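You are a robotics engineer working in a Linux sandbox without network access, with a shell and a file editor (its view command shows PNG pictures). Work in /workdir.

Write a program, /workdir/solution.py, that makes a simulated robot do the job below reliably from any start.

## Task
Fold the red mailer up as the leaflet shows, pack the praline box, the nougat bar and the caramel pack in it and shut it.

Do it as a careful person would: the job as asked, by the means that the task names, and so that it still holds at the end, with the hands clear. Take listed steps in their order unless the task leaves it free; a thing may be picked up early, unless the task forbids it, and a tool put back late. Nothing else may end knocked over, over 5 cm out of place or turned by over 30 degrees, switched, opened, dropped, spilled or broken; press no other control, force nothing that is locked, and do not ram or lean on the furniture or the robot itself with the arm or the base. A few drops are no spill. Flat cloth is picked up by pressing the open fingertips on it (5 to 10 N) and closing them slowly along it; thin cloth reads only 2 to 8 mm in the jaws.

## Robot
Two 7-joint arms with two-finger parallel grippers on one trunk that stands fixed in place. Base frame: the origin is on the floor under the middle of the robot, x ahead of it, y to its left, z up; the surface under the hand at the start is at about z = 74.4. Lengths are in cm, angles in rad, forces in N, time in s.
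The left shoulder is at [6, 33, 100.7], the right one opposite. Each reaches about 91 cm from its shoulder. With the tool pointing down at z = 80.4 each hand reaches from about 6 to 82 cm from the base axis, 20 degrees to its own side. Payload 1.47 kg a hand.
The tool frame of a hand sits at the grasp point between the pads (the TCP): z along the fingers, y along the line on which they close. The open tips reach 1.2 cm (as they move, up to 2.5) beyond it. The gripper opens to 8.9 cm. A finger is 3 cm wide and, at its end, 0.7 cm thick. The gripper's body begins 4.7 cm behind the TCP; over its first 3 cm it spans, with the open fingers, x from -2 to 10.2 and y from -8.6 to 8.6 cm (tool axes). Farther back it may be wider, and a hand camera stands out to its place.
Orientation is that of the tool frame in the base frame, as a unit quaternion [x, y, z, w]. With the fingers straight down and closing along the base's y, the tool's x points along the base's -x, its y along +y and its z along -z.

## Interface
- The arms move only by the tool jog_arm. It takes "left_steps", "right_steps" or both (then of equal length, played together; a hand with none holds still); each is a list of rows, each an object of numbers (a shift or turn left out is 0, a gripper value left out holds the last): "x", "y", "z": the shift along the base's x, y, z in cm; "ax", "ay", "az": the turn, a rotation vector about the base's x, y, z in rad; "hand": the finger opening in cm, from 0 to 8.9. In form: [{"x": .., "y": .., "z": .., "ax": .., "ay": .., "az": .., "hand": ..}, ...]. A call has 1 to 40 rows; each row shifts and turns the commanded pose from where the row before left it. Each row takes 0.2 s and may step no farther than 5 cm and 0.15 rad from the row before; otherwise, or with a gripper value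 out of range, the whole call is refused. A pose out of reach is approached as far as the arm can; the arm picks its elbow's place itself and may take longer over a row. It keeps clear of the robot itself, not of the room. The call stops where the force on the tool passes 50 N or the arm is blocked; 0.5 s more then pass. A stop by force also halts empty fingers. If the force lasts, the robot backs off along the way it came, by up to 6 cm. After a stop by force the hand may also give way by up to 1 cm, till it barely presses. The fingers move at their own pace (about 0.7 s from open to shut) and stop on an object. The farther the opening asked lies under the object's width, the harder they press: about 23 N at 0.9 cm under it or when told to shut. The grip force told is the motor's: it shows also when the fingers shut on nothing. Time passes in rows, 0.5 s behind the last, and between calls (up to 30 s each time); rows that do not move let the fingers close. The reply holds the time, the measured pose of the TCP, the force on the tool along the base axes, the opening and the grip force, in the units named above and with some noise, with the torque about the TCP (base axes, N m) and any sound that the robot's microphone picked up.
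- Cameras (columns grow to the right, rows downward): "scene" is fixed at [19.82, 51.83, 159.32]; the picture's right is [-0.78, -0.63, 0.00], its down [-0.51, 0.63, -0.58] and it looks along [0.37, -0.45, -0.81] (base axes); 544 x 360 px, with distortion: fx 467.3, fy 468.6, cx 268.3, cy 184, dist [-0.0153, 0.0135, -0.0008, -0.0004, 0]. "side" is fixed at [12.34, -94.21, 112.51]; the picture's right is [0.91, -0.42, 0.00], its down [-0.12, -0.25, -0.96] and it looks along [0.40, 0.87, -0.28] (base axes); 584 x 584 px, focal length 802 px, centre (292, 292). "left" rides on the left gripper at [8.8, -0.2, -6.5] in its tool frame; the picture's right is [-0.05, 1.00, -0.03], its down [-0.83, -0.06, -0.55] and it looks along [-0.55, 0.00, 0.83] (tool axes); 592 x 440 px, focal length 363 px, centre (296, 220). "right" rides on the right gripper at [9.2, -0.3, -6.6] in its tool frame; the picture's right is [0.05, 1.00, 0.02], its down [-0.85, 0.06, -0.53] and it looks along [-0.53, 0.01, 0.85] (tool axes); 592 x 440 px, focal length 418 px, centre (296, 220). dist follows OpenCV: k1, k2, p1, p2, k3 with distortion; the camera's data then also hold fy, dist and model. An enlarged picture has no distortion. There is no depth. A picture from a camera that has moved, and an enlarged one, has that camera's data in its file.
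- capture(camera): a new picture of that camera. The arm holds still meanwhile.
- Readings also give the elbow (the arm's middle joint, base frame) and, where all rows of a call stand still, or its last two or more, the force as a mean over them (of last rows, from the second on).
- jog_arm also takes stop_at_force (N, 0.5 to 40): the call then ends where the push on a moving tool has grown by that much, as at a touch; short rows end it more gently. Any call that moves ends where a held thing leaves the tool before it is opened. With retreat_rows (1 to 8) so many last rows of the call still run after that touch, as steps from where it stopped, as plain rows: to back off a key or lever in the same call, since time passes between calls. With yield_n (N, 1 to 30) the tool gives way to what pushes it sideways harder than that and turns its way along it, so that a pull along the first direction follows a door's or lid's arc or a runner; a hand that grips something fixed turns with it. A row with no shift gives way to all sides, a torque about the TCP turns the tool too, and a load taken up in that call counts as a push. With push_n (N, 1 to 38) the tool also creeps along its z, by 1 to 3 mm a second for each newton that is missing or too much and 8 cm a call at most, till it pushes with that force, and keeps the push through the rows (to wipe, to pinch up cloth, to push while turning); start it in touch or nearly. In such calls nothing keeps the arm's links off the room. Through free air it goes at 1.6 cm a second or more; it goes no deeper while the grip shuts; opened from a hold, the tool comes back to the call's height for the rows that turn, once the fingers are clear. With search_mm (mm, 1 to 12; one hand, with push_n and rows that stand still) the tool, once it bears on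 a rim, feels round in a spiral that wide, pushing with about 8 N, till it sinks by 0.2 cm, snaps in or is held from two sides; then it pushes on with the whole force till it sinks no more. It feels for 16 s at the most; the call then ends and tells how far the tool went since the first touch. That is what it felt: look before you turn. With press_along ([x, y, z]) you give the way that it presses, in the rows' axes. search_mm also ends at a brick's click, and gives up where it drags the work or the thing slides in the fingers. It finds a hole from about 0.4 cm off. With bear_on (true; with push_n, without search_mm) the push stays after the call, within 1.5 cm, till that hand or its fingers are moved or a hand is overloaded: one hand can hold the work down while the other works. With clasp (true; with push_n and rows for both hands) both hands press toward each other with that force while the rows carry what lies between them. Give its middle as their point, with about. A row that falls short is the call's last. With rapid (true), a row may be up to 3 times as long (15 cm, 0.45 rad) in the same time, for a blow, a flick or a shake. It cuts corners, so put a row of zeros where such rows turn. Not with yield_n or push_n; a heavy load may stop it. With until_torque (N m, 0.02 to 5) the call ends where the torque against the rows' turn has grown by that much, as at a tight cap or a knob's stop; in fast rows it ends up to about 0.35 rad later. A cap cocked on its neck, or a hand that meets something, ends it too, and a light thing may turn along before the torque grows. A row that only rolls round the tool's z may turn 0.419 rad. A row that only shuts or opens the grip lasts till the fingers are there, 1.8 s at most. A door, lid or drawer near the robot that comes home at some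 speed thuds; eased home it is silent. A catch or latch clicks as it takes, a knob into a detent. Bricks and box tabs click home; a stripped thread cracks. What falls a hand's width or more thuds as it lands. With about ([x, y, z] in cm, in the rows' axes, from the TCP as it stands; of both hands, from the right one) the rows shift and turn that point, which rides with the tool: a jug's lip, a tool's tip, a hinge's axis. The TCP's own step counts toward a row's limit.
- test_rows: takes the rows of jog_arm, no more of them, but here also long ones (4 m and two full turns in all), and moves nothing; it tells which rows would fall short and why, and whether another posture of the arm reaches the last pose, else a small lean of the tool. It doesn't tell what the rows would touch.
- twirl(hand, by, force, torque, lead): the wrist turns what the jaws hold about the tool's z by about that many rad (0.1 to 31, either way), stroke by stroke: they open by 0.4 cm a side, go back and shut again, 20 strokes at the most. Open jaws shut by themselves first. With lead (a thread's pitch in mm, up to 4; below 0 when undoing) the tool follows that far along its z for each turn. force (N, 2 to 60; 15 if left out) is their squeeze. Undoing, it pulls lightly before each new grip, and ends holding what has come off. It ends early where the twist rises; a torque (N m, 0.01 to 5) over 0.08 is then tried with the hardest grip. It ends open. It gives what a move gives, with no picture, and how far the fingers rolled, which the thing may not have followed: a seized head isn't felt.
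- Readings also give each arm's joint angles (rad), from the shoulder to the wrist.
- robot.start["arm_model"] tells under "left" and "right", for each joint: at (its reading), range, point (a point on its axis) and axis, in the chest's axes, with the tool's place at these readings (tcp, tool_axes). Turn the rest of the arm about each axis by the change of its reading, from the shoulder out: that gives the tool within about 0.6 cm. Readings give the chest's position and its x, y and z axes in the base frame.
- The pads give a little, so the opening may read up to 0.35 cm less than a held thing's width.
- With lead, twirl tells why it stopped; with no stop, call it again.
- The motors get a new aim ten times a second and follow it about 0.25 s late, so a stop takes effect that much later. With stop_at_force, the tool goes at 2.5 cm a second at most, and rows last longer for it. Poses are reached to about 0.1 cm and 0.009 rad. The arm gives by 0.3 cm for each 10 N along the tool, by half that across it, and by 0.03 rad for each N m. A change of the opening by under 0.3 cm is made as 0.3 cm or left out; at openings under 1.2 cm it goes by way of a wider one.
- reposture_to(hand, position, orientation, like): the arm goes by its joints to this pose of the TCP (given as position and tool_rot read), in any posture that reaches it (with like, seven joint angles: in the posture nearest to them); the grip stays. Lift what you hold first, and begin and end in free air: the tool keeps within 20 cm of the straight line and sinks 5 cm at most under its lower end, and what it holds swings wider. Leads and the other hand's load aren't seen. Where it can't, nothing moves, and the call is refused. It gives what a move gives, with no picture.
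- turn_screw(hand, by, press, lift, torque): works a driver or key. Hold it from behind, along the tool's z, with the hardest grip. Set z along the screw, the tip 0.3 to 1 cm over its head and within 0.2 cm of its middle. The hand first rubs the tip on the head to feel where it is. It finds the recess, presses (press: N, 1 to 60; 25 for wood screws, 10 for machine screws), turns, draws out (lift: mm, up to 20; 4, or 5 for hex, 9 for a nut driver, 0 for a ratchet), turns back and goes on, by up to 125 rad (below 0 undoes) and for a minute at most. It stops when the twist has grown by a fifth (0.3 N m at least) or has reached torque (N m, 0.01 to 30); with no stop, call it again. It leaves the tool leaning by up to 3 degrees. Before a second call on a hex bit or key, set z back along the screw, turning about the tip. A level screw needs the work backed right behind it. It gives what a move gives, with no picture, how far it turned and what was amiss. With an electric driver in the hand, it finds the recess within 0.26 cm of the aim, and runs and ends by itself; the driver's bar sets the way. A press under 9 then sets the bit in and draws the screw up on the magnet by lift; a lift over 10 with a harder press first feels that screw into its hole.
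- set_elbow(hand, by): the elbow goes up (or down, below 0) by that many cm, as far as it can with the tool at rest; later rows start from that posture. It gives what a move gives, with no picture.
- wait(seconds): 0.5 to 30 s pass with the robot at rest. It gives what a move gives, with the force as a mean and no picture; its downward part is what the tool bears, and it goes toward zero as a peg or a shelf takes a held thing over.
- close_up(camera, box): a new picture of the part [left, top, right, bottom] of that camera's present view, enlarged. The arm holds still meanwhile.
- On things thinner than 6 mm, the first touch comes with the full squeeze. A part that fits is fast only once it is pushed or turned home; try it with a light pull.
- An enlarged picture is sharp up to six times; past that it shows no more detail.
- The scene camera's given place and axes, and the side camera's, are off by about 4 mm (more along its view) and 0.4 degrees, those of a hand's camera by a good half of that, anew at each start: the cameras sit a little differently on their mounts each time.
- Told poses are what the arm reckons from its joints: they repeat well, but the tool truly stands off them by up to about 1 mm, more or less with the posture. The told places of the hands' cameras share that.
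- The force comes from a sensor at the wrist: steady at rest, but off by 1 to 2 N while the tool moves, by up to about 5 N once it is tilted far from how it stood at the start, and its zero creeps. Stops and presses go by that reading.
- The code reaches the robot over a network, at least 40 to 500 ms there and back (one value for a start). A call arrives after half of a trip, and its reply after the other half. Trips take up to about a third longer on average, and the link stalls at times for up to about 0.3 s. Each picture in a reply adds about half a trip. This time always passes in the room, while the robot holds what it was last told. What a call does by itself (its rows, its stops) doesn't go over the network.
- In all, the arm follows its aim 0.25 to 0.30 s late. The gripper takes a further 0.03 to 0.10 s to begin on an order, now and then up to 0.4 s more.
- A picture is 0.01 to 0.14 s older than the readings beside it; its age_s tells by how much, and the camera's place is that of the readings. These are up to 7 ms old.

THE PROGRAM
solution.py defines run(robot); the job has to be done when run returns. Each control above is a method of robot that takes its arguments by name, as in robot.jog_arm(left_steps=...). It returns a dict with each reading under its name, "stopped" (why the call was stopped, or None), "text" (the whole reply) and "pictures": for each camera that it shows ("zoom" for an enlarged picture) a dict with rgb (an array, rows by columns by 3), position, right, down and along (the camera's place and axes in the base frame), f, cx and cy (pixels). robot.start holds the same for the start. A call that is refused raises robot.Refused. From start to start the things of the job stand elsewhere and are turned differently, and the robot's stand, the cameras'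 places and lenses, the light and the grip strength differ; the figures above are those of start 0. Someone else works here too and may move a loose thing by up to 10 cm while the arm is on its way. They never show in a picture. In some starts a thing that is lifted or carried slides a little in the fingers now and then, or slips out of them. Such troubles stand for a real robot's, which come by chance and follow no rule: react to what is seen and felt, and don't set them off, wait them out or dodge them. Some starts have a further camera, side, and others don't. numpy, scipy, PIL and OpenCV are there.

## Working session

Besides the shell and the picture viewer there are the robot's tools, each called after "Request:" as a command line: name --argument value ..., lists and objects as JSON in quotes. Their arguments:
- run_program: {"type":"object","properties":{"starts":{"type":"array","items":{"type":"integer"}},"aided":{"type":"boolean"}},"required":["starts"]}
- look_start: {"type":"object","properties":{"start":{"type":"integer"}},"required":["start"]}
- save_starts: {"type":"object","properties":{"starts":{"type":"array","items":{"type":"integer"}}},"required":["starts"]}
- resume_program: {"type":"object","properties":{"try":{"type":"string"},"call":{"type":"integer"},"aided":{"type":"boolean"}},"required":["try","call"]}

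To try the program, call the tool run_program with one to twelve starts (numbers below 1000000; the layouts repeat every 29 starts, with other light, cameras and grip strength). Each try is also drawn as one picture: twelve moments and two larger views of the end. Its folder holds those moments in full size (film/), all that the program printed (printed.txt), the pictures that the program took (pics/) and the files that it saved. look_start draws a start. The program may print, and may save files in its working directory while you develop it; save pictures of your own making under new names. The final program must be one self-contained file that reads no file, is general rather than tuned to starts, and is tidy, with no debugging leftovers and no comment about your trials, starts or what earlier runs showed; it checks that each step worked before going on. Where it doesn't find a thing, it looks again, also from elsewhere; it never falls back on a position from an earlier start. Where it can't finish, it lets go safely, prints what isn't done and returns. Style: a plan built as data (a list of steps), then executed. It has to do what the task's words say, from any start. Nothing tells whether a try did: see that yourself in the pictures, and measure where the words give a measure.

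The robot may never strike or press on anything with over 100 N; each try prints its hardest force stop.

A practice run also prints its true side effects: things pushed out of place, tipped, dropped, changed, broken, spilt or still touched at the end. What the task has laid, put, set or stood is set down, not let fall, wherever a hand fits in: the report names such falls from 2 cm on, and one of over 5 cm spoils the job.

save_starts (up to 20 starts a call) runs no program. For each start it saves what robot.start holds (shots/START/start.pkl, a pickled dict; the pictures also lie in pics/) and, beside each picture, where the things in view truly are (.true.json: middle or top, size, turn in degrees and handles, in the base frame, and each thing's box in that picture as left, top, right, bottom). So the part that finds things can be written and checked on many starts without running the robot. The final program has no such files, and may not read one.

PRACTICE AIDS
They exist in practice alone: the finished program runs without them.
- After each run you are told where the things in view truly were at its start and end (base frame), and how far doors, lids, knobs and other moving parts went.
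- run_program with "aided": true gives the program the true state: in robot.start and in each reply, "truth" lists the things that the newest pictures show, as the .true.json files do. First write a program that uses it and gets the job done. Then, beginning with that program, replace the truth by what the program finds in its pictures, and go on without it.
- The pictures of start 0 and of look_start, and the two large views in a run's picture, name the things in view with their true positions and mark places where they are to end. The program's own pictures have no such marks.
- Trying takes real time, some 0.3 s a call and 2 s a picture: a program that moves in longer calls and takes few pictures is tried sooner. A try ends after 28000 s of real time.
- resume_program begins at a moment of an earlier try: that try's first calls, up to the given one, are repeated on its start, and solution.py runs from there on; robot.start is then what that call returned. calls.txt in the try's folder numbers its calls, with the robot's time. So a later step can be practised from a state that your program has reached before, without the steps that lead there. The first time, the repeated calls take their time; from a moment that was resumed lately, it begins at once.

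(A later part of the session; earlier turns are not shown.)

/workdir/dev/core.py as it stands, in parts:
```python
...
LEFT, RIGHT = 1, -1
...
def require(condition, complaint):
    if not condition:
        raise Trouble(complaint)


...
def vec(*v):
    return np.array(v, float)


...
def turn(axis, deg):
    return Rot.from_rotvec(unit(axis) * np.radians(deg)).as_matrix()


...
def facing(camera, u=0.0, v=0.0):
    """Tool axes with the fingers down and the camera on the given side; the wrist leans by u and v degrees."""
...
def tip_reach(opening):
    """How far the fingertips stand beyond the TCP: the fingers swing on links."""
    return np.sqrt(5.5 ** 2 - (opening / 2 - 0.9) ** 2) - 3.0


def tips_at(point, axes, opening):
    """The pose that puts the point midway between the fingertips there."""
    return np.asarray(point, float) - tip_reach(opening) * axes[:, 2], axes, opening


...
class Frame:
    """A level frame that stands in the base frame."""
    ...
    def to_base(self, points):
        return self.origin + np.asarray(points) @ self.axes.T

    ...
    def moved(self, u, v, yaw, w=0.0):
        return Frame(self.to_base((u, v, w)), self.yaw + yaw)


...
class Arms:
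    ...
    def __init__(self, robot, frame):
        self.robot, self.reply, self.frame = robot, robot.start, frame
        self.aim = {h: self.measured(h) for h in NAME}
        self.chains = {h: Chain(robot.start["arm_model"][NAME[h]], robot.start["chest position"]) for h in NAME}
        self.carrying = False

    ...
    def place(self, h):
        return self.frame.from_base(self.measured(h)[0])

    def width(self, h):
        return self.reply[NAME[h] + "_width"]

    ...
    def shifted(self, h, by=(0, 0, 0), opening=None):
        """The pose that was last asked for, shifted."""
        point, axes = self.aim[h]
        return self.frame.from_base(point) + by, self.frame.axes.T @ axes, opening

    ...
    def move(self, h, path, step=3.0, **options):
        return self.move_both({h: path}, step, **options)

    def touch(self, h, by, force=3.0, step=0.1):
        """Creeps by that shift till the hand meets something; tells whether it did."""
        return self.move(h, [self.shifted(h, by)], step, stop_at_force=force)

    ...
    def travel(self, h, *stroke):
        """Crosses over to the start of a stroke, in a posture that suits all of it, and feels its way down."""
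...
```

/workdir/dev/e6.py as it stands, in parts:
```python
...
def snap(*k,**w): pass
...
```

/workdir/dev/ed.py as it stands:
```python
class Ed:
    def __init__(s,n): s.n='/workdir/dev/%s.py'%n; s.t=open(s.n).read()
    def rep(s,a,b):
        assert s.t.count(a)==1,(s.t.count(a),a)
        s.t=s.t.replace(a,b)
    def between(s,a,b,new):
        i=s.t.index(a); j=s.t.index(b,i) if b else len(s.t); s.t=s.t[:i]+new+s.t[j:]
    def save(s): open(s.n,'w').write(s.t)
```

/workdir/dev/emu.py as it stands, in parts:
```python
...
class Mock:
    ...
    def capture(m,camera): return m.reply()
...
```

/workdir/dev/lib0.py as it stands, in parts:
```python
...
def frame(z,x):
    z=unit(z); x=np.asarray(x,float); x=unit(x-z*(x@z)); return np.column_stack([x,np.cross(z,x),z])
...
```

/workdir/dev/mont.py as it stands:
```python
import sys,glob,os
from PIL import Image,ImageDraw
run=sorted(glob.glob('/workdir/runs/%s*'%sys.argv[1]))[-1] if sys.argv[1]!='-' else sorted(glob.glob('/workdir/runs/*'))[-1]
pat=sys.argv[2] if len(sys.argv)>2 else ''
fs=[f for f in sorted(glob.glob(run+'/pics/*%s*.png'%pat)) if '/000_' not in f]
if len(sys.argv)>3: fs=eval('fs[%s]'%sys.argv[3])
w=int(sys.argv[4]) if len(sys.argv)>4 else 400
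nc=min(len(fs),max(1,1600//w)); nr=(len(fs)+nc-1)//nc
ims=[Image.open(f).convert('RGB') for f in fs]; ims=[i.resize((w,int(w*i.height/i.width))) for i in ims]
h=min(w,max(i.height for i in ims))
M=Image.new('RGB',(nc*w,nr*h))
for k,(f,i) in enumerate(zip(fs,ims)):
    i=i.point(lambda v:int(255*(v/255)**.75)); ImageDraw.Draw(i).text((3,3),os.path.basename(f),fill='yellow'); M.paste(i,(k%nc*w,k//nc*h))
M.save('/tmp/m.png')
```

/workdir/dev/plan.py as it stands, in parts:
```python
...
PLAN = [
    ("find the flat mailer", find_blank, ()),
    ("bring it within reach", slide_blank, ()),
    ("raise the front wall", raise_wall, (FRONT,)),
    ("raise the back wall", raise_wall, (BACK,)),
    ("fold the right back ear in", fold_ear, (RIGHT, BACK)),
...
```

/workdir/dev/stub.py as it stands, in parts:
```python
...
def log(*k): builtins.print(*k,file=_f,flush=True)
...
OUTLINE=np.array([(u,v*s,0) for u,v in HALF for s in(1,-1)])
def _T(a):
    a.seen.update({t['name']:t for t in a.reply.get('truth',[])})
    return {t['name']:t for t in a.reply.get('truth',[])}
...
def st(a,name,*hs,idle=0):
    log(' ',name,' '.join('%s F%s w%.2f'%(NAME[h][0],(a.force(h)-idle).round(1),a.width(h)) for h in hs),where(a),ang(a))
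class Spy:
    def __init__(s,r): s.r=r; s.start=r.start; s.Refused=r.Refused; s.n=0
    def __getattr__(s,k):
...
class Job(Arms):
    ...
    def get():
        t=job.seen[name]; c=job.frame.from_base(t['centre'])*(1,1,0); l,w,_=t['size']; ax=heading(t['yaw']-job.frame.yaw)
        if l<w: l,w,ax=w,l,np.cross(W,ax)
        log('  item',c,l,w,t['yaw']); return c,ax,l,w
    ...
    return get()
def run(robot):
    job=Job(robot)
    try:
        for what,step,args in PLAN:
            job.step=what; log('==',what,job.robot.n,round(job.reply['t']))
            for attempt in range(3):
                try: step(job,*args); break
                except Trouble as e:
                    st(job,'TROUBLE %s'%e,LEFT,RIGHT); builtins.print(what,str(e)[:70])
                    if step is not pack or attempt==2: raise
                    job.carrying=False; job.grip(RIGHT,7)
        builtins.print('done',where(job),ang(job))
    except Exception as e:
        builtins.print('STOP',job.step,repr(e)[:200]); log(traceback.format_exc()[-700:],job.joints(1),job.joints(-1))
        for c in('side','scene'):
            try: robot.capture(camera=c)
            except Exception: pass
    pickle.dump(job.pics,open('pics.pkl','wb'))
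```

View /tmp/m.png

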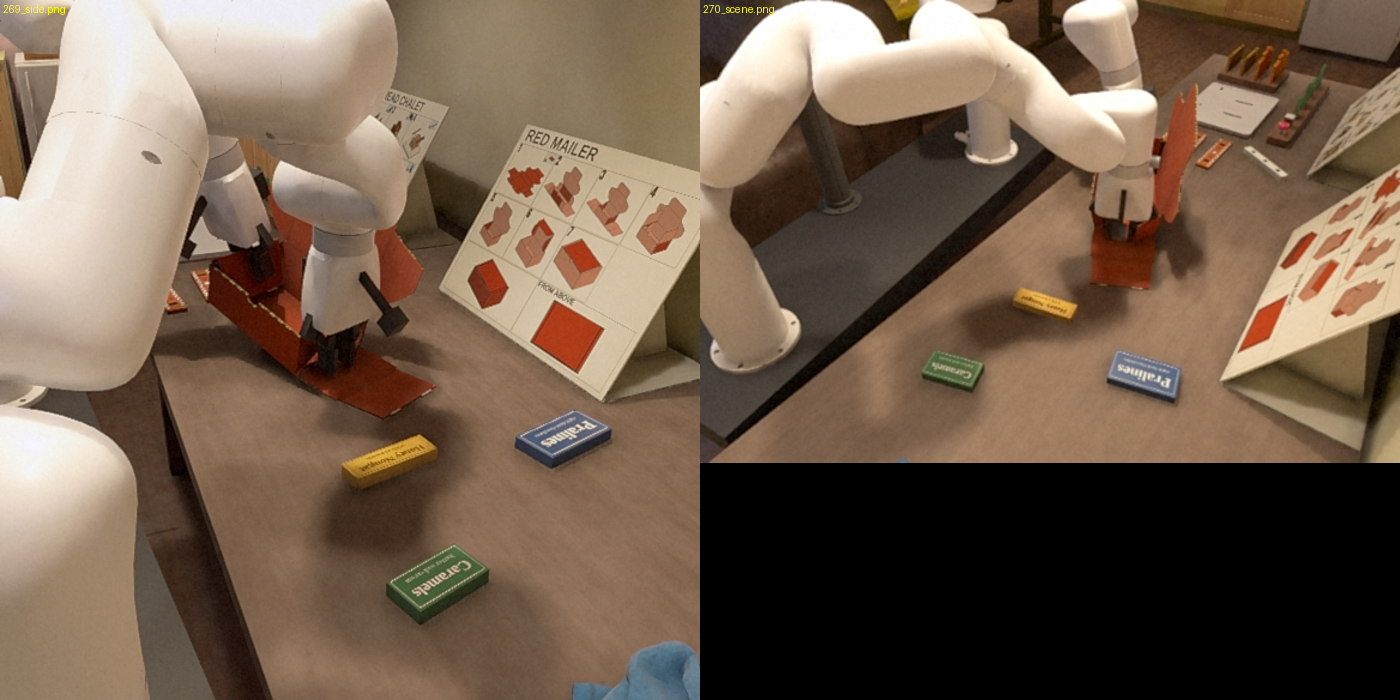

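```bash
cd /workdir; for r in 040 041 042; do echo == $r; cut -c1-210 runs/${r}_start0/printed.txt | head -32; done; grep -n "^def " dev/old/fold.py
```

```text
== 040
[('', None), ('', None), ('', None), ('k', None), ('left inner wall', 108.6), ('left outer wall', 89.9), ('left wall top', 69.4), ('left front ear', 90.1), ('right front ear', 98.5), ('right back ear', 79.2), (
[('', None), ('', None), ('', None), ('k', None), ('left inner wall', 108.6), ('left outer wall', 89.9), ('left wall top', 69.4), ('left front ear', 89.8), ('right front ear', 98.5), ('right back ear', 79.2), (
== 041
start [-6.   4.8 23.5] 1.12 [89.9, 69.3, 108.7] [1.37 8.85 3.72]
press [-6.3  5.3 26. ] 1.12 [89.9, 69.5, 108.5] [1.38 8.85 3.7 ]
rock 1 [-7.3  7.2 29. ] 1.16 [89.9, 69.5, 108.5] [1.37 8.85 3.68]
rock 1 [-5.2  7.6 30.6] 1.2 [89.9, 69.4, 108.7] [1.38 8.84 3.67]
rock 1 [-3.8  7.1 26.9] 1.2 [90.0, 69.3, 108.9] [1.39 8.84 3.67]
rock 1 [-4.6  7.7 30. ] 1.24 [90.0, 69.1, 109.6] [1.39 8.86 3.67]
   ! ['heard: click, click']
rock 1 [-4.4  6.2 27.7] 1.2 [90.4, 91.0, 89.4] [1.41 8.89 3.45]
rock -5 [-9.5  6.9 30.7] 1.2 [89.6, 89.8, 89.6] [1.49 8.77 3.46]
0.7 [-8.1  6.9 29.4] 1.08 [89.6, 90.0, 89.4] [1.49 8.82 3.44]
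0 [-7.   5.7 22.6] 0.96 [89.6, 90.4, 90.0] [1.58 8.89 3.41]
37 [-7.2  8.6 35.1] 0.96 [89.6, 91.0, 89.4] [1.61 8.89 3.36]
1.5 [-6.8  7.1 37.3] 1.56 [90.4, 92.7, 87.6] [1.65 8.63 3.37]
up l F[-0.3  0.2  0.6] w3.04 [ 0.1 -0.1  0.1] 0/0 L=-2 LBE=90 LFE=90 LIW=88 LOW=90 LWT=92 RBE=80 RFE=99
== 042
rolled l F[-0.3 -3.7  3.9] w1.68 [0.  0.1 0.1] 0/0 LIW=131 LWT=37 RBE=80 RFE=99
press 4.20 l F[ 0.4 -0.   5.1] w1.16 [0.  0.1 0.1] 0/0 LIW=123 LWT=54 RBE=80 RFE=99
press 3.89 l F[-2.   2.  12.9] w1.28 [0.  0.1 0.1] 0/0 LIW=121 LWT=58 RBE=80 RFE=99
press 3.73 l F[-6.   5.  27.5] w1.24 [0.  0.1 0.1] 0/0 LIW=114 LWT=66 RBE=80 RFE=99
press 3.70 l F[-4.7  6.1 29.3] w1.40 [0.  0.1 0.1] 0/0 LIW=113 LWT=67 RBE=80 RFE=99
press 3.69 l F[-4.3  7.2 28.4] w1.48 [0.  0.1 0.1] 0/0 LIW=112 LWT=68 RBE=80 RFE=99
   ! ['heard: click, click']
press 3.45 l F[-5.7  7.3 31.7] w1.52 [0.  0.1 0.1] 0/0 RBE=80 RFE=99
up l F[ 0.2 -0.   0. ] w3.04 [0.  0.1 0.1] 1/0 LIW=86 LWT=93 RBE=79 RFE=99
hold l F[ 0.9 -0.9 24.7] w0.00 [0.1 0.1 0.1] 0/0 LIW=86 LWT=93 RBE=79 RFE=94
taken r F[0.4 9.5 0.2] w0.32 [0.1 0.1 0.1] 0/0 LIW=86 LWT=93 RBE=79 RIW=48 ROW=6 RWT=9
45 r F[  0.9   7.3 -10.6] w0.32 [-0.  -0.2  0.2] 0/0 LIW=86 LWT=93 RIW=29 ROW=48 RWT=4
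88 r F[-0.1 -5.4 -5.7] w0.32 [ 0.2 -0.2  0.6] 0/3 LIW=86 LWT=93 RIW=12 ROW=86
rest r F[ 0.6 -0.   0.1] w4.96 [0.  0.  0.1] 0/0 LIW=86 LWT=93 RFE=94 RIW=24
rim l F[-3.8  1.7 23.1] w6.36 [0.3 0.4 0.1] -3/0 LIW=86 LWT=93 RIW=24 RWT=2
rolled r F[2.  8.  0.1] w1.48 [0.3 0.2 0.1] -2/0 LIW=86 LLW=-2 LWT=93 RIW=127 RWT=45
press 3.88 r F[-1.9  1.   9.7] w1.12 [0.2 0.2 0.1] -3/0 LIW=86 LWT=93 RIW=120 RWT=59
press 3.79 r F[-2.6 -2.5 11.2] w1.28 [0.2 0.2 0.1] -3/0 LIW=86 LWT=93 RIW=108 RWT=72
   ! ['heard: click, click']
press 3.57 r F[-7.1 -5.9 27. ] w1.28 [0.2 0.2 0.1] -3/0 LIW=86 LWT=93
up r F[ 1.1 -0.7  0. ] w3.04 [0.2 0.2 0.1] -3/0 LIW=86 LLW=-3 LWT=93
praline box [9.8, 5.3, 1.7] 5.24
0.3999999999999915 [ 0.5  -0.19  1.9 ]
[ 0.91 -0.28  1.1 ]  [0.1 2.1 0.1] 10/0 LWT=93
nougat bar [10.6, 3.3, 1.5] 3.2
1.9200000000000017 [ 1.01 -0.48  0.4 ]
[-0.9   0.08  2.7 ]  [0.1 2.1 0.1] 10/0 LWT=93
caramel pack [8.9, 4.8, 1.6] 4.8
3.430000000000007 [ 1.31 -0.28  0.2 ]
[-0.9  -0.02  4.2 ]  [0.1 2.1 0.1] 10/0 LWT=93
TROUBLE no rim
 l F[-0.3  0.2  0.1] w8.60 r F[ 0.6 -0.2  0.1] w6.04 [0.1 2.1 0.1] 10/0 LWT=93
3:def hold_down(a, h, u, v, opening, force):
12:def hold_base(a, h):
16:def hold_side(a, h):
20:def on_arc(hinge, out, radius, angle):
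24:def swung(pose, hinge, axis, angle):
30:def lift_edge(a, h, hinge, out, length, axes, push, top):
56:def take_flap(a, h, hinge, length, push, radius, lean):
74:def lift_wall(a, h, end, lean, top):
80:def let_go(a, h, opening=5):
85:def wall_grip(h, end, angle, opening=0, back=0):
93:def crease_wall(a, h, end):
105:def lift_side(a, h):
119:def clamp_ears(a, h):
131:def fold_ear(a, h, end):
151:def park(a, h, height=22):
155:def roll_side(a, h):
175:def hold_inside(a, h):
179:def hold_rim(a, h):
186:def pack(a, name, along, u, floor):
207:def fold_wing(a, h):
224:def hold_wall(a, h):
230:def shut_lid(a, h):
```

```bash
cd /workdir; sed -n '85,174p' dev/old/fold.py; cut -c1-190 runs/046_start0/log.txt 2>/dev/null | sed -n '1,60p' | grep -v -E "left the tool" | tail -42
```

```text
def wall_grip(h, end, angle, opening=0, back=0):
    """A pinch on the front wall's top or on the back wall's flat ear, with that wall at the angle."""
    v, lean = (4, 10) if end < 0 else (12.4, 39)
    axes = facing(h * V, v=lean * h)
    pose = tips_at(vec(5.9 * end, v * h, 4.0) - back * axes[:, 2], axes, opening)
    return swung(pose, vec(5.9 * end, 0, 0.15), -end * V, angle - 90)


def crease_wall(a, h, end):
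    a.move(h, [a.shifted(h, 9 * W)])
    a.travel(h, wall_grip(h, end, 60, 3, 6), 12)
    a.move(h, [(*wall_grip(h, end, 60)[:2], 3)], 1)
    a.grip(h, 0); st(a, 'both', h, -h)
    let_go(a, -h); park(a, -h, 14)
    a.move(h, [wall_grip(h, end, t) for t in np.linspace(60, 133, 14)]); st(a, 'over', h); snap(a)
    a.wait(12)
    a.move(h, [wall_grip(h, end, t) for t in np.linspace(133, 80, 10)])
    let_go(a, h, 3)


def lift_side(a, h):
    """Creases both of a side's folds, with the inner wall as the handle."""
    grasp = take_flap(a, h, vec(0, 16.92 * h, 0), 6.73, 7, 3.4, 0)
    fold = vec(0, 16.92 * h, 0.15)
    def at(t):
        p, axes, _ = swung(grasp, fold, h * U, 0.4 * t)
        return p - fold + on_arc(vec(0, 9.3 * h, 0.15), h * V, 7.55, t), axes, 0
    a.move(h, [at(t) for t in np.linspace(0, 45, 10)], 1); st(a, '45', h)
    a.move(h, [at(t) for t in np.linspace(45, 88, 10)], 1); st(a, '88', h); snap(a)
    a.wait(10)
    a.move(h, [at(t) for t in np.linspace(88, 55, 6)], 1)
    let_go(a, h)


def clamp_ears(a, h):
    """Stands the fingertips on the top edges of a side's two ears and draws both long walls upright by them."""
    axes = facing(h * V, v=5 * h)
    a.travel(h, tips_at((0.2, 9.2 * h, 9), axes, 8.9), 14)
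    a.touch(h, -2.5 * W, 4, 0.1); st(a, 'on ears', h)
    press = dict(push_n=10, bear_on=True, press_along=[0, 0, -1])
    a.move(h, [a.shifted(h)] * 2, **press)
    for g in (7.5, 6, 4.5, 3.4, 2.6):
        a.move(h, [a.shifted(h, -0.06 * U, g)] * 3, **press); st(a, 'draw', h)
    snap(a)


def fold_ear(a, h, end):
    """Sweeps an ear round its upright crease with the shut fingers, low down, and holds it so that the crease sets."""
    hinge = vec(6.1 * end, 9.0 * h, 2.4)
    leans = {1: ([10, -15, -25], [30, 27, 20]), -1: ([-12, 0, 15], [12, 15, 20])}[end]

    def at(t, radius=4.2):
        along, push = cos(t) * h * V - sin(t) * end * U, -sin(t) * h * V - cos(t) * end * U
        u, v = (np.interp(t, [0, 60, 155], lean) for lean in leans)
        axes = facing(h * V, u, v * h)
        bulk = 1.6 * abs(axes[:, 0] @ push) + 0.7 * abs(axes[:, 1] @ push) + CARD / 2
        return tips_at(hinge + radius * along - bulk * push, axes, 0)
    a.travel(h, tips_at((-3, 21 * h, 14), facing(h * V, v=20 * h), 0), 14)
    a.travel(h, at(-15, 9), 12)
    a.move(h, [at(-20, 5)])
    for k in ((0, 40), (40, 90), (90, 168)):
        a.move(h, [at(t, np.interp(t, [0, 45], [5, 4.2])) for t in np.linspace(*k, 8)], 1); k[1]>100 and st(a, str(k[1]), h)
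    a.wait(10)
    a.move(h, [at(t) for t in np.linspace(168, 85, 8)], 1.5); st(a, 'rest')


def park(a, h, height=22):
    a.travel(h, tips_at((-2, 24 * h, height), facing(h * V), WIDE), height)


def roll_side(a, h):
    """Rolls the inner wall over the ears with one finger while the other backs the outer wall."""
    axes, out = facing(-U, u=-18), h * V
    fold = vec(2.0, 9.1 * h, 7.65)

    def at(t):
        point = fold + 4.8 * (cos(t) * W - sin(t) * out) + 0.15 * (cos(t) * out + sin(t) * W)
        point += np.interp(t, [70, 110, 180], [0.65, 0, -0.5]) * out
        return pad_at(point, axes, 6 if t < 90 else np.interp(t, [90, 115], [10.6, 9.5]) - point @ out, -out)
    a.travel(h, pad_at((2.0, 19.5 * h, 10.5), axes, 6, -out), 18)
    a.move(h, [at(t) for t in np.linspace(30, 180, 26)], 1); st(a, 'rolled', h)
    a.grip(h, 1.0)
    for rock, force in ((0, 16), (5, 12), (0, 28), (2, 28), (2, 28), (0, 35)):
        pose = swung(a.shifted(h), vec(0, 8.94 * h, 4), h * U, rock)
        a.move(h, [pose] * (8 if force == 16 else 4), push_n=force, press_along=[0, 0, -1]); st(a, 'press %.2f' % a.pose(h)[0][2], h)
        if 'click' in a.reply['text']: break
    a.move(h, [(vec(a.aimed(h)[0][0], 8.94 * h, a.aimed(h)[0][2] + 1), axes, 3)], 0.5)
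    a.move(h, [a.shifted(h, 8 * W)]); st(a, 'up', h)


both r F[0.2 0.4 0.5] w0.32 l F[-0.7 -0.5  2.3] w0.32 [-0.1  0.   0.1] -0/0 BW=58 LBE=65 LFE=16
rest l F[-0.6 -0.2  1.6] w5.04 [-0.1 -0.1  0.1] -0/0 LBE=36 LFE=16
over r F[ 2.3 -0.5  3.9] w0.40 [-0.2  0.1  0.7] 1/3 BW=130 FW=77 LIW=3 RBE=-3 ROW=2
rest r F[ 0.1 -0.   0. ] w3.00 [0.4 0.3 0.1] -2/0 LFE=16
== 8 park[-1, 14]
== 9 hold_base[1]
hold l F[-3.3  1.  26.2] w5.28 [0.4 0.2 0.1] -2/0 BW=74 FW=77 LBE=16 LFE=16
== 10 tf[]
== 11 fold_ear[-1, 1]
168 r F[-0.1 -1.1  0. ] w0.00 [0.  0.  0.1] 0/0 BW=62 FW=77 LBE=16 LFE=16 RBE=155
rest  [0.  0.  0.1] 0/0 BW=62 FW=77 LBE=16 LFE=16
== 12 fold_ear[-1, -1]
168 r F[0.7 0.3 0. ] w0.00 [0.  0.  0.1] 0/0 BW=69 FW=67 LBE=16 LFE=16 RFE=155
rest  [0.  0.  0.1] 0/0 BW=69 FW=66 LBE=16 LFE=16 RBE=75
== 13 park[1, 14]
== 14 hold_base[-1]
hold r F[-2.  -1.  25.1] w5.32 [0.  0.1 0.1] 0/0 BW=69 FW=66 LBE=16 RBE=75
== 15 tf[]
== 16 fold_ear[1, 1]
168 l F[-1.2  0.6  1. ] w0.00 [ 0.1 -0.1  0.1] 0/0 BW=59 FW=66 LBE=153 LFE=16 RBE=75
rest  [ 0.1 -0.1  0.1] 0/0 BW=55 FW=66 LFE=16 RBE=75
== 17 fold_ear[1, -1]
168 l F[-0.5  0.1  0.1] w0.00 [ 0.1 -0.1  0.1] 0/0 BW=55 FW=68 LFE=158 RBE=75
rest  [ 0.1 -0.1  0.1] 0/0 BW=55 FW=67 RBE=75
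== 18 park[1, 14]
== 19 tf[]
== 20 lift_side[1]
taken l F[-0.3 -6.   0.6] w0.32 [0.  0.1 0.1] 0/0 BW=55 FW=67 LIW=48 LOW=8 LWT=8 RBE=75
45 l F[-0.1 -3.7 -6.6] w0.32 [-0.1  0.3  0.3] 1/1 BW=55 FW=67 LIW=30 LOW=46 LWT=4 RBE=75
88 l F[ 2.6  2.  -7.2] w0.32 [0.  0.2 0.6] 0/3 BW=55 FW=67 LIW=11 RBE=75 ROW=3
rest l F[-0.3  0.2 -0.1] w5.04 [-0.1  0.2  0.1] 0/0 BW=56 FW=67 LIW=26 LOW=49 LWT=2 RBE=75
== 21 clamp_ears[-1]
on ears r F[-0.4 -0.5  1.6] w8.92 [-0.1  0.2  0.1] 0/0 BW=58 FW=68 LIW=26 LWT=2 RBE=74
draw r F[ 0.8 -0.7  9.9] w7.92 [-0.1  0.2  0.1] 0/0 BW=77 LIW=26 LWT=2 RBE=76
draw r F[-0.7 -1.4 10.4] w6.40 [-0.1  0.2  0.1] 0/0 BW=83 LIW=26 LWT=2 RBE=76 RLW=-2
draw r F[-1.4 -0.1 10. ] w4.80 [0.1 0.2 0.1] 1/0 BW=84 LIW=26 LWT=2 RBE=77
draw r F[-0.3 -0.2 10.6] w3.60 [0.1 0.2 0.1] 1/0 L=-2 LIW=26 LWT=2 RBE=77
draw r F[-0.1 -1.2 10.3] w2.81 [0.1 0.3 0.1] 1/0 L=-2 LIW=26 LWT=2 RBE=77 RLW=-2
== 22 roll_side[1]
rolled l F[-1.6 -1.4  5.1] w1.72 [0.2 0.2 0.1] 1/0 LIW=130 LWT=37 RBE=78 RFE=96 RLW=-2
press 4.32 l F[1.3 1.3 5.7] w1.20 [0.2 0.2 0.1] 1/0 LIW=123 LWT=54 RBE=78 RFE=96 RLW=-2
press 3.94 l F[ 0.3  2.5 10. ] w1.36 [0.2 0.2 0.1] 1/0 LIW=121 LWT=58 RBE=78 RFE=96 RLW=-2
```

```bash
cd /workdir; sed -n '192,204p' runs/051_start9/calls.txt | cut -c1-120; cd dev; python3 - <<'E'
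from ed import Ed
import pickle
d=pickle.load(open('/workdir/shots/0/start.pkl','rb'))
t=Ed('stub')
t.rep("def _T(a):","MODEL=%r\ndef _T(a):"%d['arm_model'])
t.rep("s.start=r.start;","s.start={'arm_model':MODEL,**r.start};")
t.rep("def run(robot):\n    job=Job(robot)\n    try:\n        for what,step,args in PLAN:",'''def snap(job,*cams):
    for c in cams or ('scene',):
        p=job.robot.capture(camera=c); job.reply={**job.reply,'truth':p.get('truth',[])}; p=p['pictures'][c]
        if c in('left','right'): continue
        d=job.frame.to_base((0,0,6))-p['position']; z=d@p['along']; x=p['cx']+p['f']*(d@p['right'])/z; y=p['cy']+p['f']*(d@p['down'])/z; r=p['f']*17/z
        job.robot.close_up(camera=c,box=[int(max(0,x-r)),int(max(0,y-r*.75)),int(min(p['rgb'].shape[1],x+r)),int(min(p['rgb'].shape[0],y+r*.75))])
def resumed(robot,z):
    job=Job(robot); job.reply={**job.reply,'truth':robot.capture(camera='scene')['truth']}; _T(job)
    m=job.seen['red mailer']; job.frame=Frame((*m['centre'][:2],z),m['yaw']%180-90); return job
def run(robot): execute(Job(robot),PLAN)
def execute(job,plan):
    robot=job.robot
    try:
        for what,step,args in plan:''')
t.rep("log(traceback.format_exc()[-700:],","log('' if isinstance(e,Trouble) else traceback.format_exc()[-900:],")
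t.save()
E
cat > e7.py <<'E'

def hold_ears(job, h):
    job.travel(h, tips_at((0.2, 9.5 * h, 9.5), turn(W, 7 * h) @ facing(h * V, v=5 * h), 8.9))
    require(job.touch(h, -3.5 * W, 4), "the ears are not under the fingers")
    snap(job,'right'); st(job, 'on ears %.2f' % job.place(h)[2], h)
    press = dict(push_n=10, bear_on=True, press_along=[0, 0, -1])
    job.move(h, [job.shifted(h)] * 2, **press)
    snap(job,'right'); st(job, 'pressed %.2f' % job.place(h)[2], h)
    for opening in (7.5, 6, 4.5, 3.4, 2.6):
        job.move(h, [job.shifted(h, -0.06 * U, opening)] * 3, **press)
        snap(job,'right'); st(job, 'drawn %.2f' % job.place(h)[2], h)
def run(robot):
    job=resumed(robot,74.4)
    execute(job,[('roll',roll_side,(LEFT,hold_ears))])
E
./mk e7.py
cat > l <<'E'
#!/bin/bash
# log of the last run (or run pattern)
cd /workdir; n=${1:-$(ls runs | tail -1 | cut -c1-3)}; for d in runs/${n}*; do echo "#### $d"; grep -v -E "left the tool;|way 0.30 0 " $d/log.txt | cut -c1-170; done
E
chmod +x l
```

```text
192 513.7 s jog_arm
193 515.9 s jog_arm
194 517.2 s jog_arm
195 518.5 s jog_arm
196 520.8 s jog_arm
197 522.2 s reposture_to
198 524.0 s jog_arm
199 527.0 s jog_arm
200 533.6 s jog_arm
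201 534.9 s jog_arm
202 541.4 s jog_arm
203 547.7 s jog_arm
204 554.0 s jog_arm
```

Request:
resume_program --try "051_start9" --call 194 --aided true

```text
start 9: the program ran to its end; ended at 595 s after 33 calls; force stops 0; side effects: sweets box right front ear is still touched; sweets box right dust is still touched; sweets box right back ear is still touched; picture: runs/052_start9/film.png
truly, at the start (base frame, cm): red mailer middle [43.8, 24.8, 74.6], turned -71.0 degrees; praline box middle [62.9, -10.2, 75.2], turned -171.0 degrees; red mailer inside top [44.2, 25.0, 74.7], turned -71.0 degrees; nougat bar middle [42.9, -5.2, 75.2], turned -174.0 degrees; caramel pack middle [37.4, -23.4, 75.2], turned -169.0 degrees; red mailer back wall middle [52.7, 27.8, 74.6], turned to -0.0 degrees (shut 90.0, open 0.0); red mailer left outer wall middle [39.7, 37.0, 74.6], turned to -0.0 degrees (shut 90.0, open 0.0); red mailer left back ear middle [48.8, 38.8, 74.6], turned to 0.0 degrees (shut 90.0, open 0.0); red mailer front wall middle [34.9, 21.9, 74.6], turned to 0.0 degrees (shut 90.0, open 0.0); red mailer left wall top middle [38.5, 40.6, 74.6], turned to 0.0 degrees (shut 90.0, open 0.0); red mailer left front ear middle [31.3, 32.9, 74.6], turned to -0.0 degrees (shut 90.0, open 0.0); red mailer right outer wall middle [47.9, 12.7, 74.6], turned to -0.0 degrees (shut 90.0, open 0.0); red mailer right back ear middle [56.2, 16.8, 74.6], turned to 0.0 degrees (shut 90.0, open 0.0); red mailer lid middle [61.4, 30.7, 74.6], turned to -0.0 degrees (shut 90.0, open 0.0); red mailer left inner wall middle [37.3, 44.1, 74.6], turned to 0.0 degrees (shut 90.0, open 0.0); red mailer left lid wing middle [58.0, 41.0, 74.6], turned to 0.0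 degrees (shut 90.0, open 0.0)
truly, at the end (base frame, cm): red mailer middle [44.3, 25.7, 74.6], turned -73.0 degrees; praline box middle [62.9, -10.2, 75.2], turned -171.0 degrees; red mailer inside top [44.6, 25.9, 74.7], turned -73.0 degrees; nougat bar middle [42.9, -5.2, 75.2], turned -174.0 degrees; caramel pack middle [37.4, -23.4, 75.2], turned -169.0 degrees; red mailer right back ear middle [50.2, 18.0, 78.0], turned to 85.7 degrees (shut 90.0, open 0.0); red mailer left wall top middle [41.6, 34.4, 81.5], turned to 88.5 degrees (shut 90.0, open 0.0); red mailer right front ear middle [43.9, 16.2, 77.8], turned to 90.3 degrees (shut 90.0, open 0.0); red mailer left lid wing middle [47.3, 38.0, 87.2], turned to 1.2 degrees (shut 90.0, open 0.0); red mailer right outer wall middle [48.1, 13.5, 74.6], turned to 0.1 degrees (shut 90.0, open 0.0); red mailer left inner wall middle [41.7, 34.0, 78.1], turned to 90.9 degrees (shut 90.0, open 0.0); red mailer left outer wall middle [41.5, 34.7, 78.0], turned to 89.6 degrees (shut 90.0, open 0.0); red mailer right lid wing middle [53.8, 17.4, 87.2], turned to -1.7 degrees (shut 90.0, open 0.0); red mailer left back ear middle [44.8, 35.4, 78.0], turned to 89.5 degrees (shut 90.0, open 0.0); red mailer left front ear middle [38.5, 33.4, 77.8], turned to 89.5 degrees (shut 90.0, open 0.0); red mailer right wall top middle [49.2, 9.9, 74.6], turned to 0.9 degrees (shut 90.0, open 0.0)
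truly, parts that move: red mailer back wall turns from 90 (shut) to 0 (open) degrees: -0 at the start, -0.1 to 132.2 on the way, 87.9 at the end; red mailer left outer wall turns from 90 (shut) to 0 (open) degrees: -0 at the start, -0 to 90.2 on the way, 89.6 at the end; red mailer left back ear turns from 90 (shut) to 0 (open) degrees: 0 at the start, 0 to 155 on the way, 89.5 at the end; red mailer front wall turns from 90 (shut) to 0 (open) degrees: 0 at the start, 0 to 132.8 on the way, 92.3 at the end; red mailer left wall top turns from 90 (shut) to 0 (open) degrees: 0 at the start, 0 to 89.4 on the way, 88.5 at the end; red mailer left front ear turns from 90 (shut) to 0 (open) degrees: -0 at the start, -1.9 to 157.8 on the way, 89.5 at the end; red mailer right outer wall turns from 90 (shut) to 0 (open) degrees: -0 at the start, -5.2 to 3.5 on the way, 0.1 at the end; red mailer right back ear turns from 90 (shut) to 0 (open) degrees: 0 at the start, -3.7 to 153.6 on the way, 85.7 at the end
done [ 0.1 -0.   0.2] -1/0
```

```bash
cd /workdir; dev/l; python3 dev/mont.py - right ':' 400
```

```text
#### runs/052_start9
== roll 0 517
  on ears 8.46 r F[-0.9 -1.   1.7] w8.92 [-0.  -0.1  0.2] 0/0 BW=56 FW=67 LIW=7 LOW=48 LWT=20 RBE=74
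  pressed 8.35 r F[-0.4 -0.8  5.3] w8.96 [-0.  -0.1  0.2] 0/0 BW=58 FW=70 LIW=7 LOW=48 LWT=20 RBE=75
  drawn 7.14 r F[ 0.3 -1.7 10.5] w7.88 [-0.  -0.1  0.2] 0/0 BW=77 LIW=7 LWT=20 RBE=79
  drawn 7.36 r F[ 0.1 -1.9  9.7] w6.31 [-0.  -0.1  0.2] 0/0 BW=83 LIW=7 LWT=20 RBE=81 RLW=-6
  drawn 7.36 r F[-0.6 -1.3 10.8] w4.80 [-0.  -0.1  0.2] 0/0 L=-5 LIW=7 LWT=20 RBE=83 RLW=-4
  drawn 7.40 r F[-0.2 -1.4  7.9] w3.40 [-0.  -0.1  0.2] 0/0 LIW=7 LWT=20 RBE=85
  drawn 7.27 r F[ 0.7 -0.4  8.4] w2.80 [-0.  -0.1  0.2] 0/0 L=-3 LIW=7 LWT=20
  rolled l F[-0.2 -2.   5.5] w1.20 [-0.  -0.1  0.2] 0/0 LIW=106 LWT=70
  press 4.53 l F[-0.4 -2.2  1. ] w1.04 [0.  0.  0.2] -1/0 LIW=112 LWT=68
  press 3.91 l F[-1.4 -2.6  6.9] w1.20 [0.  0.  0.2] -1/0 LIW=113 LWT=67
   ! 30 jog_arm ['heard: click, click']
  press 3.54 l F[-5.9 -0.9 22.9] w1.25 [ 0.1 -0.   0.2] -1/0 
```

View /tmp/m.png

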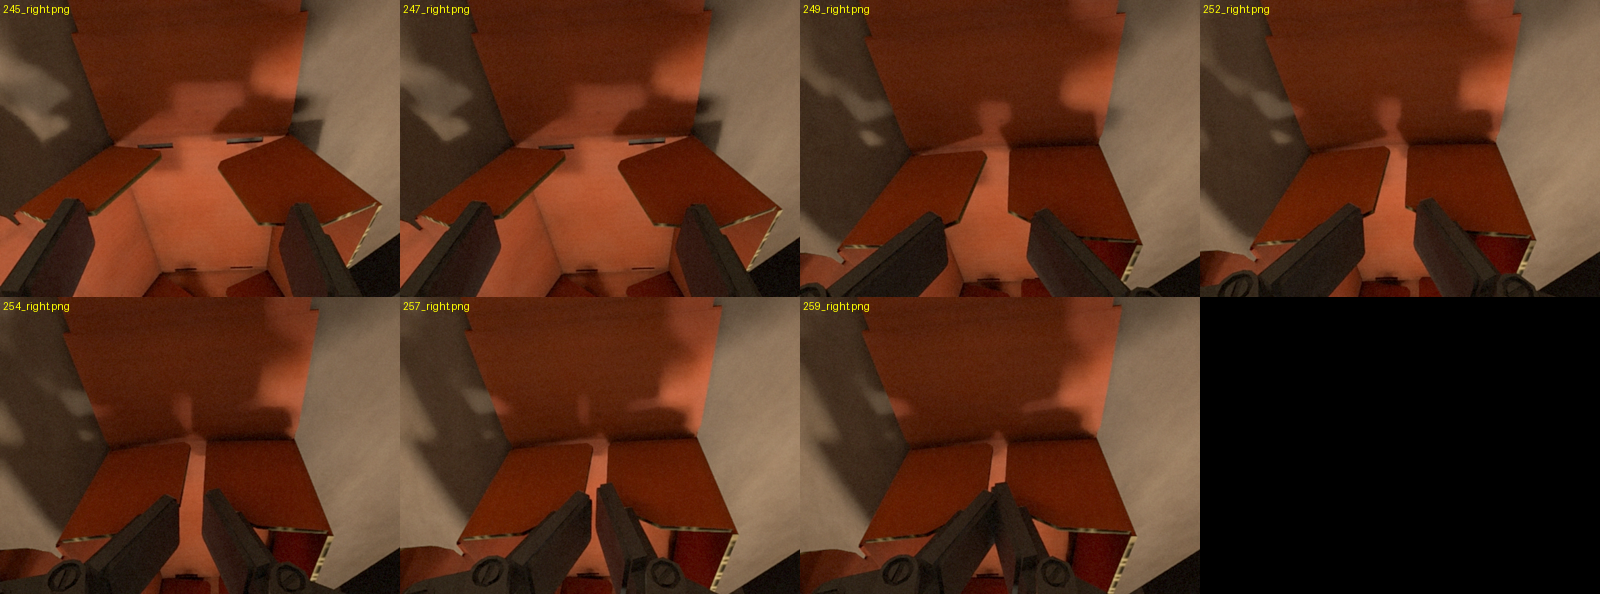

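```bash
cd /workdir/dev; python3 - <<'E'
from ed import Ed
f=Ed('fold')
f.between("    job.travel(h, tips_at((0.2, 9.2 * h, 9.5)","def roll_side",'''    job.travel(h, tips_at((0.2, 9.55 * h, 9), turn(W, 7 * h) @ facing(h * V, v=2 * h), 8.9))
    require(job.touch(h, -3 * W, 4), "the ears are not under the fingers")
    press = dict(push_n=6, bear_on=True, press_along=[0, 0, -1])
    job.move(h, [job.shifted(h)] * 3, **press)
    for opening in (7.5, 6, 4.5, 3.4):
        job.move(h, [job.shifted(h, vec(-0.06, -0.06 * h, 0), opening)] * 3, **press)
        st(job, 'drawn %.2f' % (job.place(h)[2] - tip_reach(job.width(h))), h)
    require(job.place(h)[2] > 6.7, "the fingers slid off the ears")


''')
f.save()
E
cat > e7.py <<'E'

def run(robot):
    job=resumed(robot,74.45); job.frame=job.frame.moved(0.25,0.3,0)
    def how(job,h): hold_ears(job,h); snap(job,'right'); st(job,'held')
    execute(job,[('roll',roll_side,(LEFT,how))])
E
./mk e7.py
```

```text
(no output)
```

Request:
resume_program --try "051_start9" --call 194 --aided true

```text
start 9: the program ran to its end; ended at 588 s after 25 calls; force stops 0; side effects: sweets box right front ear is still touched; sweets box right back ear is still touched; sweets box right dust is still touched; picture: runs/053_start9/film.png
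truly, at the start (base frame, cm): red mailer middle [43.8, 24.8, 74.6], turned -71.0 degrees; praline box middle [62.9, -10.2, 75.2], turned -171.0 degrees; red mailer inside top [44.2, 25.0, 74.7], turned -71.0 degrees; nougat bar middle [42.9, -5.2, 75.2], turned -174.0 degrees; caramel pack middle [37.4, -23.4, 75.2], turned -169.0 degrees; red mailer back wall middle [52.7, 27.8, 74.6], turned to -0.0 degrees (shut 90.0, open 0.0); red mailer left outer wall middle [39.7, 37.0, 74.6], turned to -0.0 degrees (shut 90.0, open 0.0); red mailer left back ear middle [48.8, 38.8, 74.6], turned to 0.0 degrees (shut 90.0, open 0.0); red mailer front wall middle [34.9, 21.9, 74.6], turned to 0.0 degrees (shut 90.0, open 0.0); red mailer left wall top middle [38.5, 40.6, 74.6], turned to 0.0 degrees (shut 90.0, open 0.0); red mailer left front ear middle [31.3, 32.9, 74.6], turned to -0.0 degrees (shut 90.0, open 0.0); red mailer right outer wall middle [47.9, 12.7, 74.6], turned to -0.0 degrees (shut 90.0, open 0.0); red mailer right back ear middle [56.2, 16.8, 74.6], turned to 0.0 degrees (shut 90.0, open 0.0); red mailer lid middle [61.4, 30.7, 74.6], turned to -0.0 degrees (shut 90.0, open 0.0); red mailer left inner wall middle [37.3, 44.1, 74.6], turned to 0.0 degrees (shut 90.0, open 0.0); red mailer left lid wing middle [58.0, 41.0, 74.6], turned to 0.0 degrees (shut 90.0, open 0.0)
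truly, at the end (base frame, cm): red mailer middle [44.1, 26.0, 74.6], turned -72.0 degrees; praline box middle [62.9, -10.2, 75.2], turned -171.0 degrees; red mailer inside top [44.4, 26.1, 74.7], turned -72.0 degrees; nougat bar middle [42.9, -5.2, 75.2], turned -174.0 degrees; caramel pack middle [37.4, -23.4, 75.2], turned -169.0 degrees; red mailer left wall top middle [41.3, 34.6, 81.5], turned to 89.1 degrees (shut 90.0, open 0.0); red mailer right back ear middle [50.3, 18.1, 78.0], turned to 80.2 degrees (shut 90.0, open 0.0); red mailer right front ear middle [43.8, 16.4, 77.8], turned to 87.7 degrees (shut 90.0, open 0.0); red mailer left lid wing middle [47.4, 38.4, 87.2], turned to 1.2 degrees (shut 90.0, open 0.0); red mailer left inner wall middle [41.4, 34.2, 78.1], turned to 90.3 degrees (shut 90.0, open 0.0); red mailer left outer wall middle [41.2, 34.9, 78.0], turned to 89.6 degrees (shut 90.0, open 0.0); red mailer left back ear middle [44.6, 35.6, 78.0], turned to 89.5 degrees (shut 90.0, open 0.0); red mailer right lid wing middle [54.1, 17.9, 87.2], turned to -1.7 degrees (shut 90.0, open 0.0); red mailer right outer wall middle [47.9, 13.8, 74.6], turned to 0.0 degrees (shut 90.0, open 0.0); red mailer left front ear middle [38.3, 33.6, 77.8], turned to 89.5 degrees (shut 90.0, open 0.0); red mailer lid middle [50.8, 28.1, 87.2], turned to -3.3 degrees (shut 90.0, open 0.0)
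truly, parts that move: red mailer back wall turns from 90 (shut) to 0 (open) degrees: -0 at the start, -0 to 86.1 on the way, 86.1 at the end; red mailer left outer wall turns from 90 (shut) to 0 (open) degrees: -0 at the start, -0 to 90.3 on the way, 89.6 at the end; red mailer left back ear turns from 90 (shut) to 0 (open) degrees: 0 at the start, 0 to 90 on the way, 89.5 at the end; red mailer front wall turns from 90 (shut) to 0 (open) degrees: 0 at the start, 0 to 91.8 on the way, 91.6 at the end; red mailer left wall top turns from 90 (shut) to 0 (open) degrees: 0 at the start, 0 to 89.1 on the way, 89.1 at the end; red mailer left front ear turns from 90 (shut) to 0 (open) degrees: -0 at the start, -0 to 94.3 on the way, 89.5 at the end; red mailer right outer wall turns from 90 (shut) to 0 (open) degrees: -0 at the start, -0 to -0 on the way, 0 at the end; red mailer right back ear turns from 90 (shut) to 0 (open) degrees: 0 at the start, 0 to 83.6 on the way, 80.2 at the end
done [-0.3  0.   0.1] 0/0 L=-3 RBE=80
```

```bash
cd /workdir; dev/l
```

```text
#### runs/053_start9
== roll 0 517
  drawn 6.00 r F[-0.5 -0.8  4.9] w7.71 [-0.4 -0.4  0.1] 0/0 BW=75 FW=84 LIW=7 LWT=20 RBE=79
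  drawn 5.72 r F[-0.1 -1.3  6.1] w6.24 [-0.4 -0.4  0.1] 0/0 BW=81 LIW=7 LWT=20 RBE=81
  drawn 5.49 r F[-0.3 -1.   5.8] w4.63 [-0.4 -0.4  0.1] 0/0 BW=84 L=-3 LIW=7 LWT=20 RBE=82
  drawn 5.36 r F[-0.8 -1.3  6.1] w3.49 [-0.4 -0.4  0.1] 0/0 L=-4 LIW=7 LWT=20 RBE=83
  held  [-0.4 -0.4  0.1] 0/0 L=-4 LIW=7 LWT=20 RBE=83
  rolled l F[-0.2 -3.9  5. ] w1.32 [-0.3 -0.2  0.1] 0/0 LIW=103 LWT=71 RBE=82
  press 5.32 l F[-0.3 -4.  10.8] w1.27 [-0.3 -0.2  0.1] 0/0 LIW=106 LWT=70 RBE=82
  press 4.51 l F[-0.9 -0.8  7.1] w1.25 [-0.3 -0.2  0.1] 0/0 LIW=111 LWT=69 RBE=82
  press 3.73 l F[-8.3 -1.2 28.3] w1.25 [-0.3 -0.2  0.1] 0/0 LIW=111 LWT=69 RBE=81
   ! 22 jog_arm ['heard: click, click']
  press 3.50 l F[-5.6 -2.4 26.2] w1.36 [-0.3 -0.2  0.1] 0/0 RBE=81
```

```bash
cd /workdir/dev; python3 - <<'E'
from ed import Ed
f=Ed('fold')
f.rep("axes, 3)], 0.5)","axes, 3 if clicked else 6)], 0.5)")
f.save()
E
./mk
```

```text
(no output)
```

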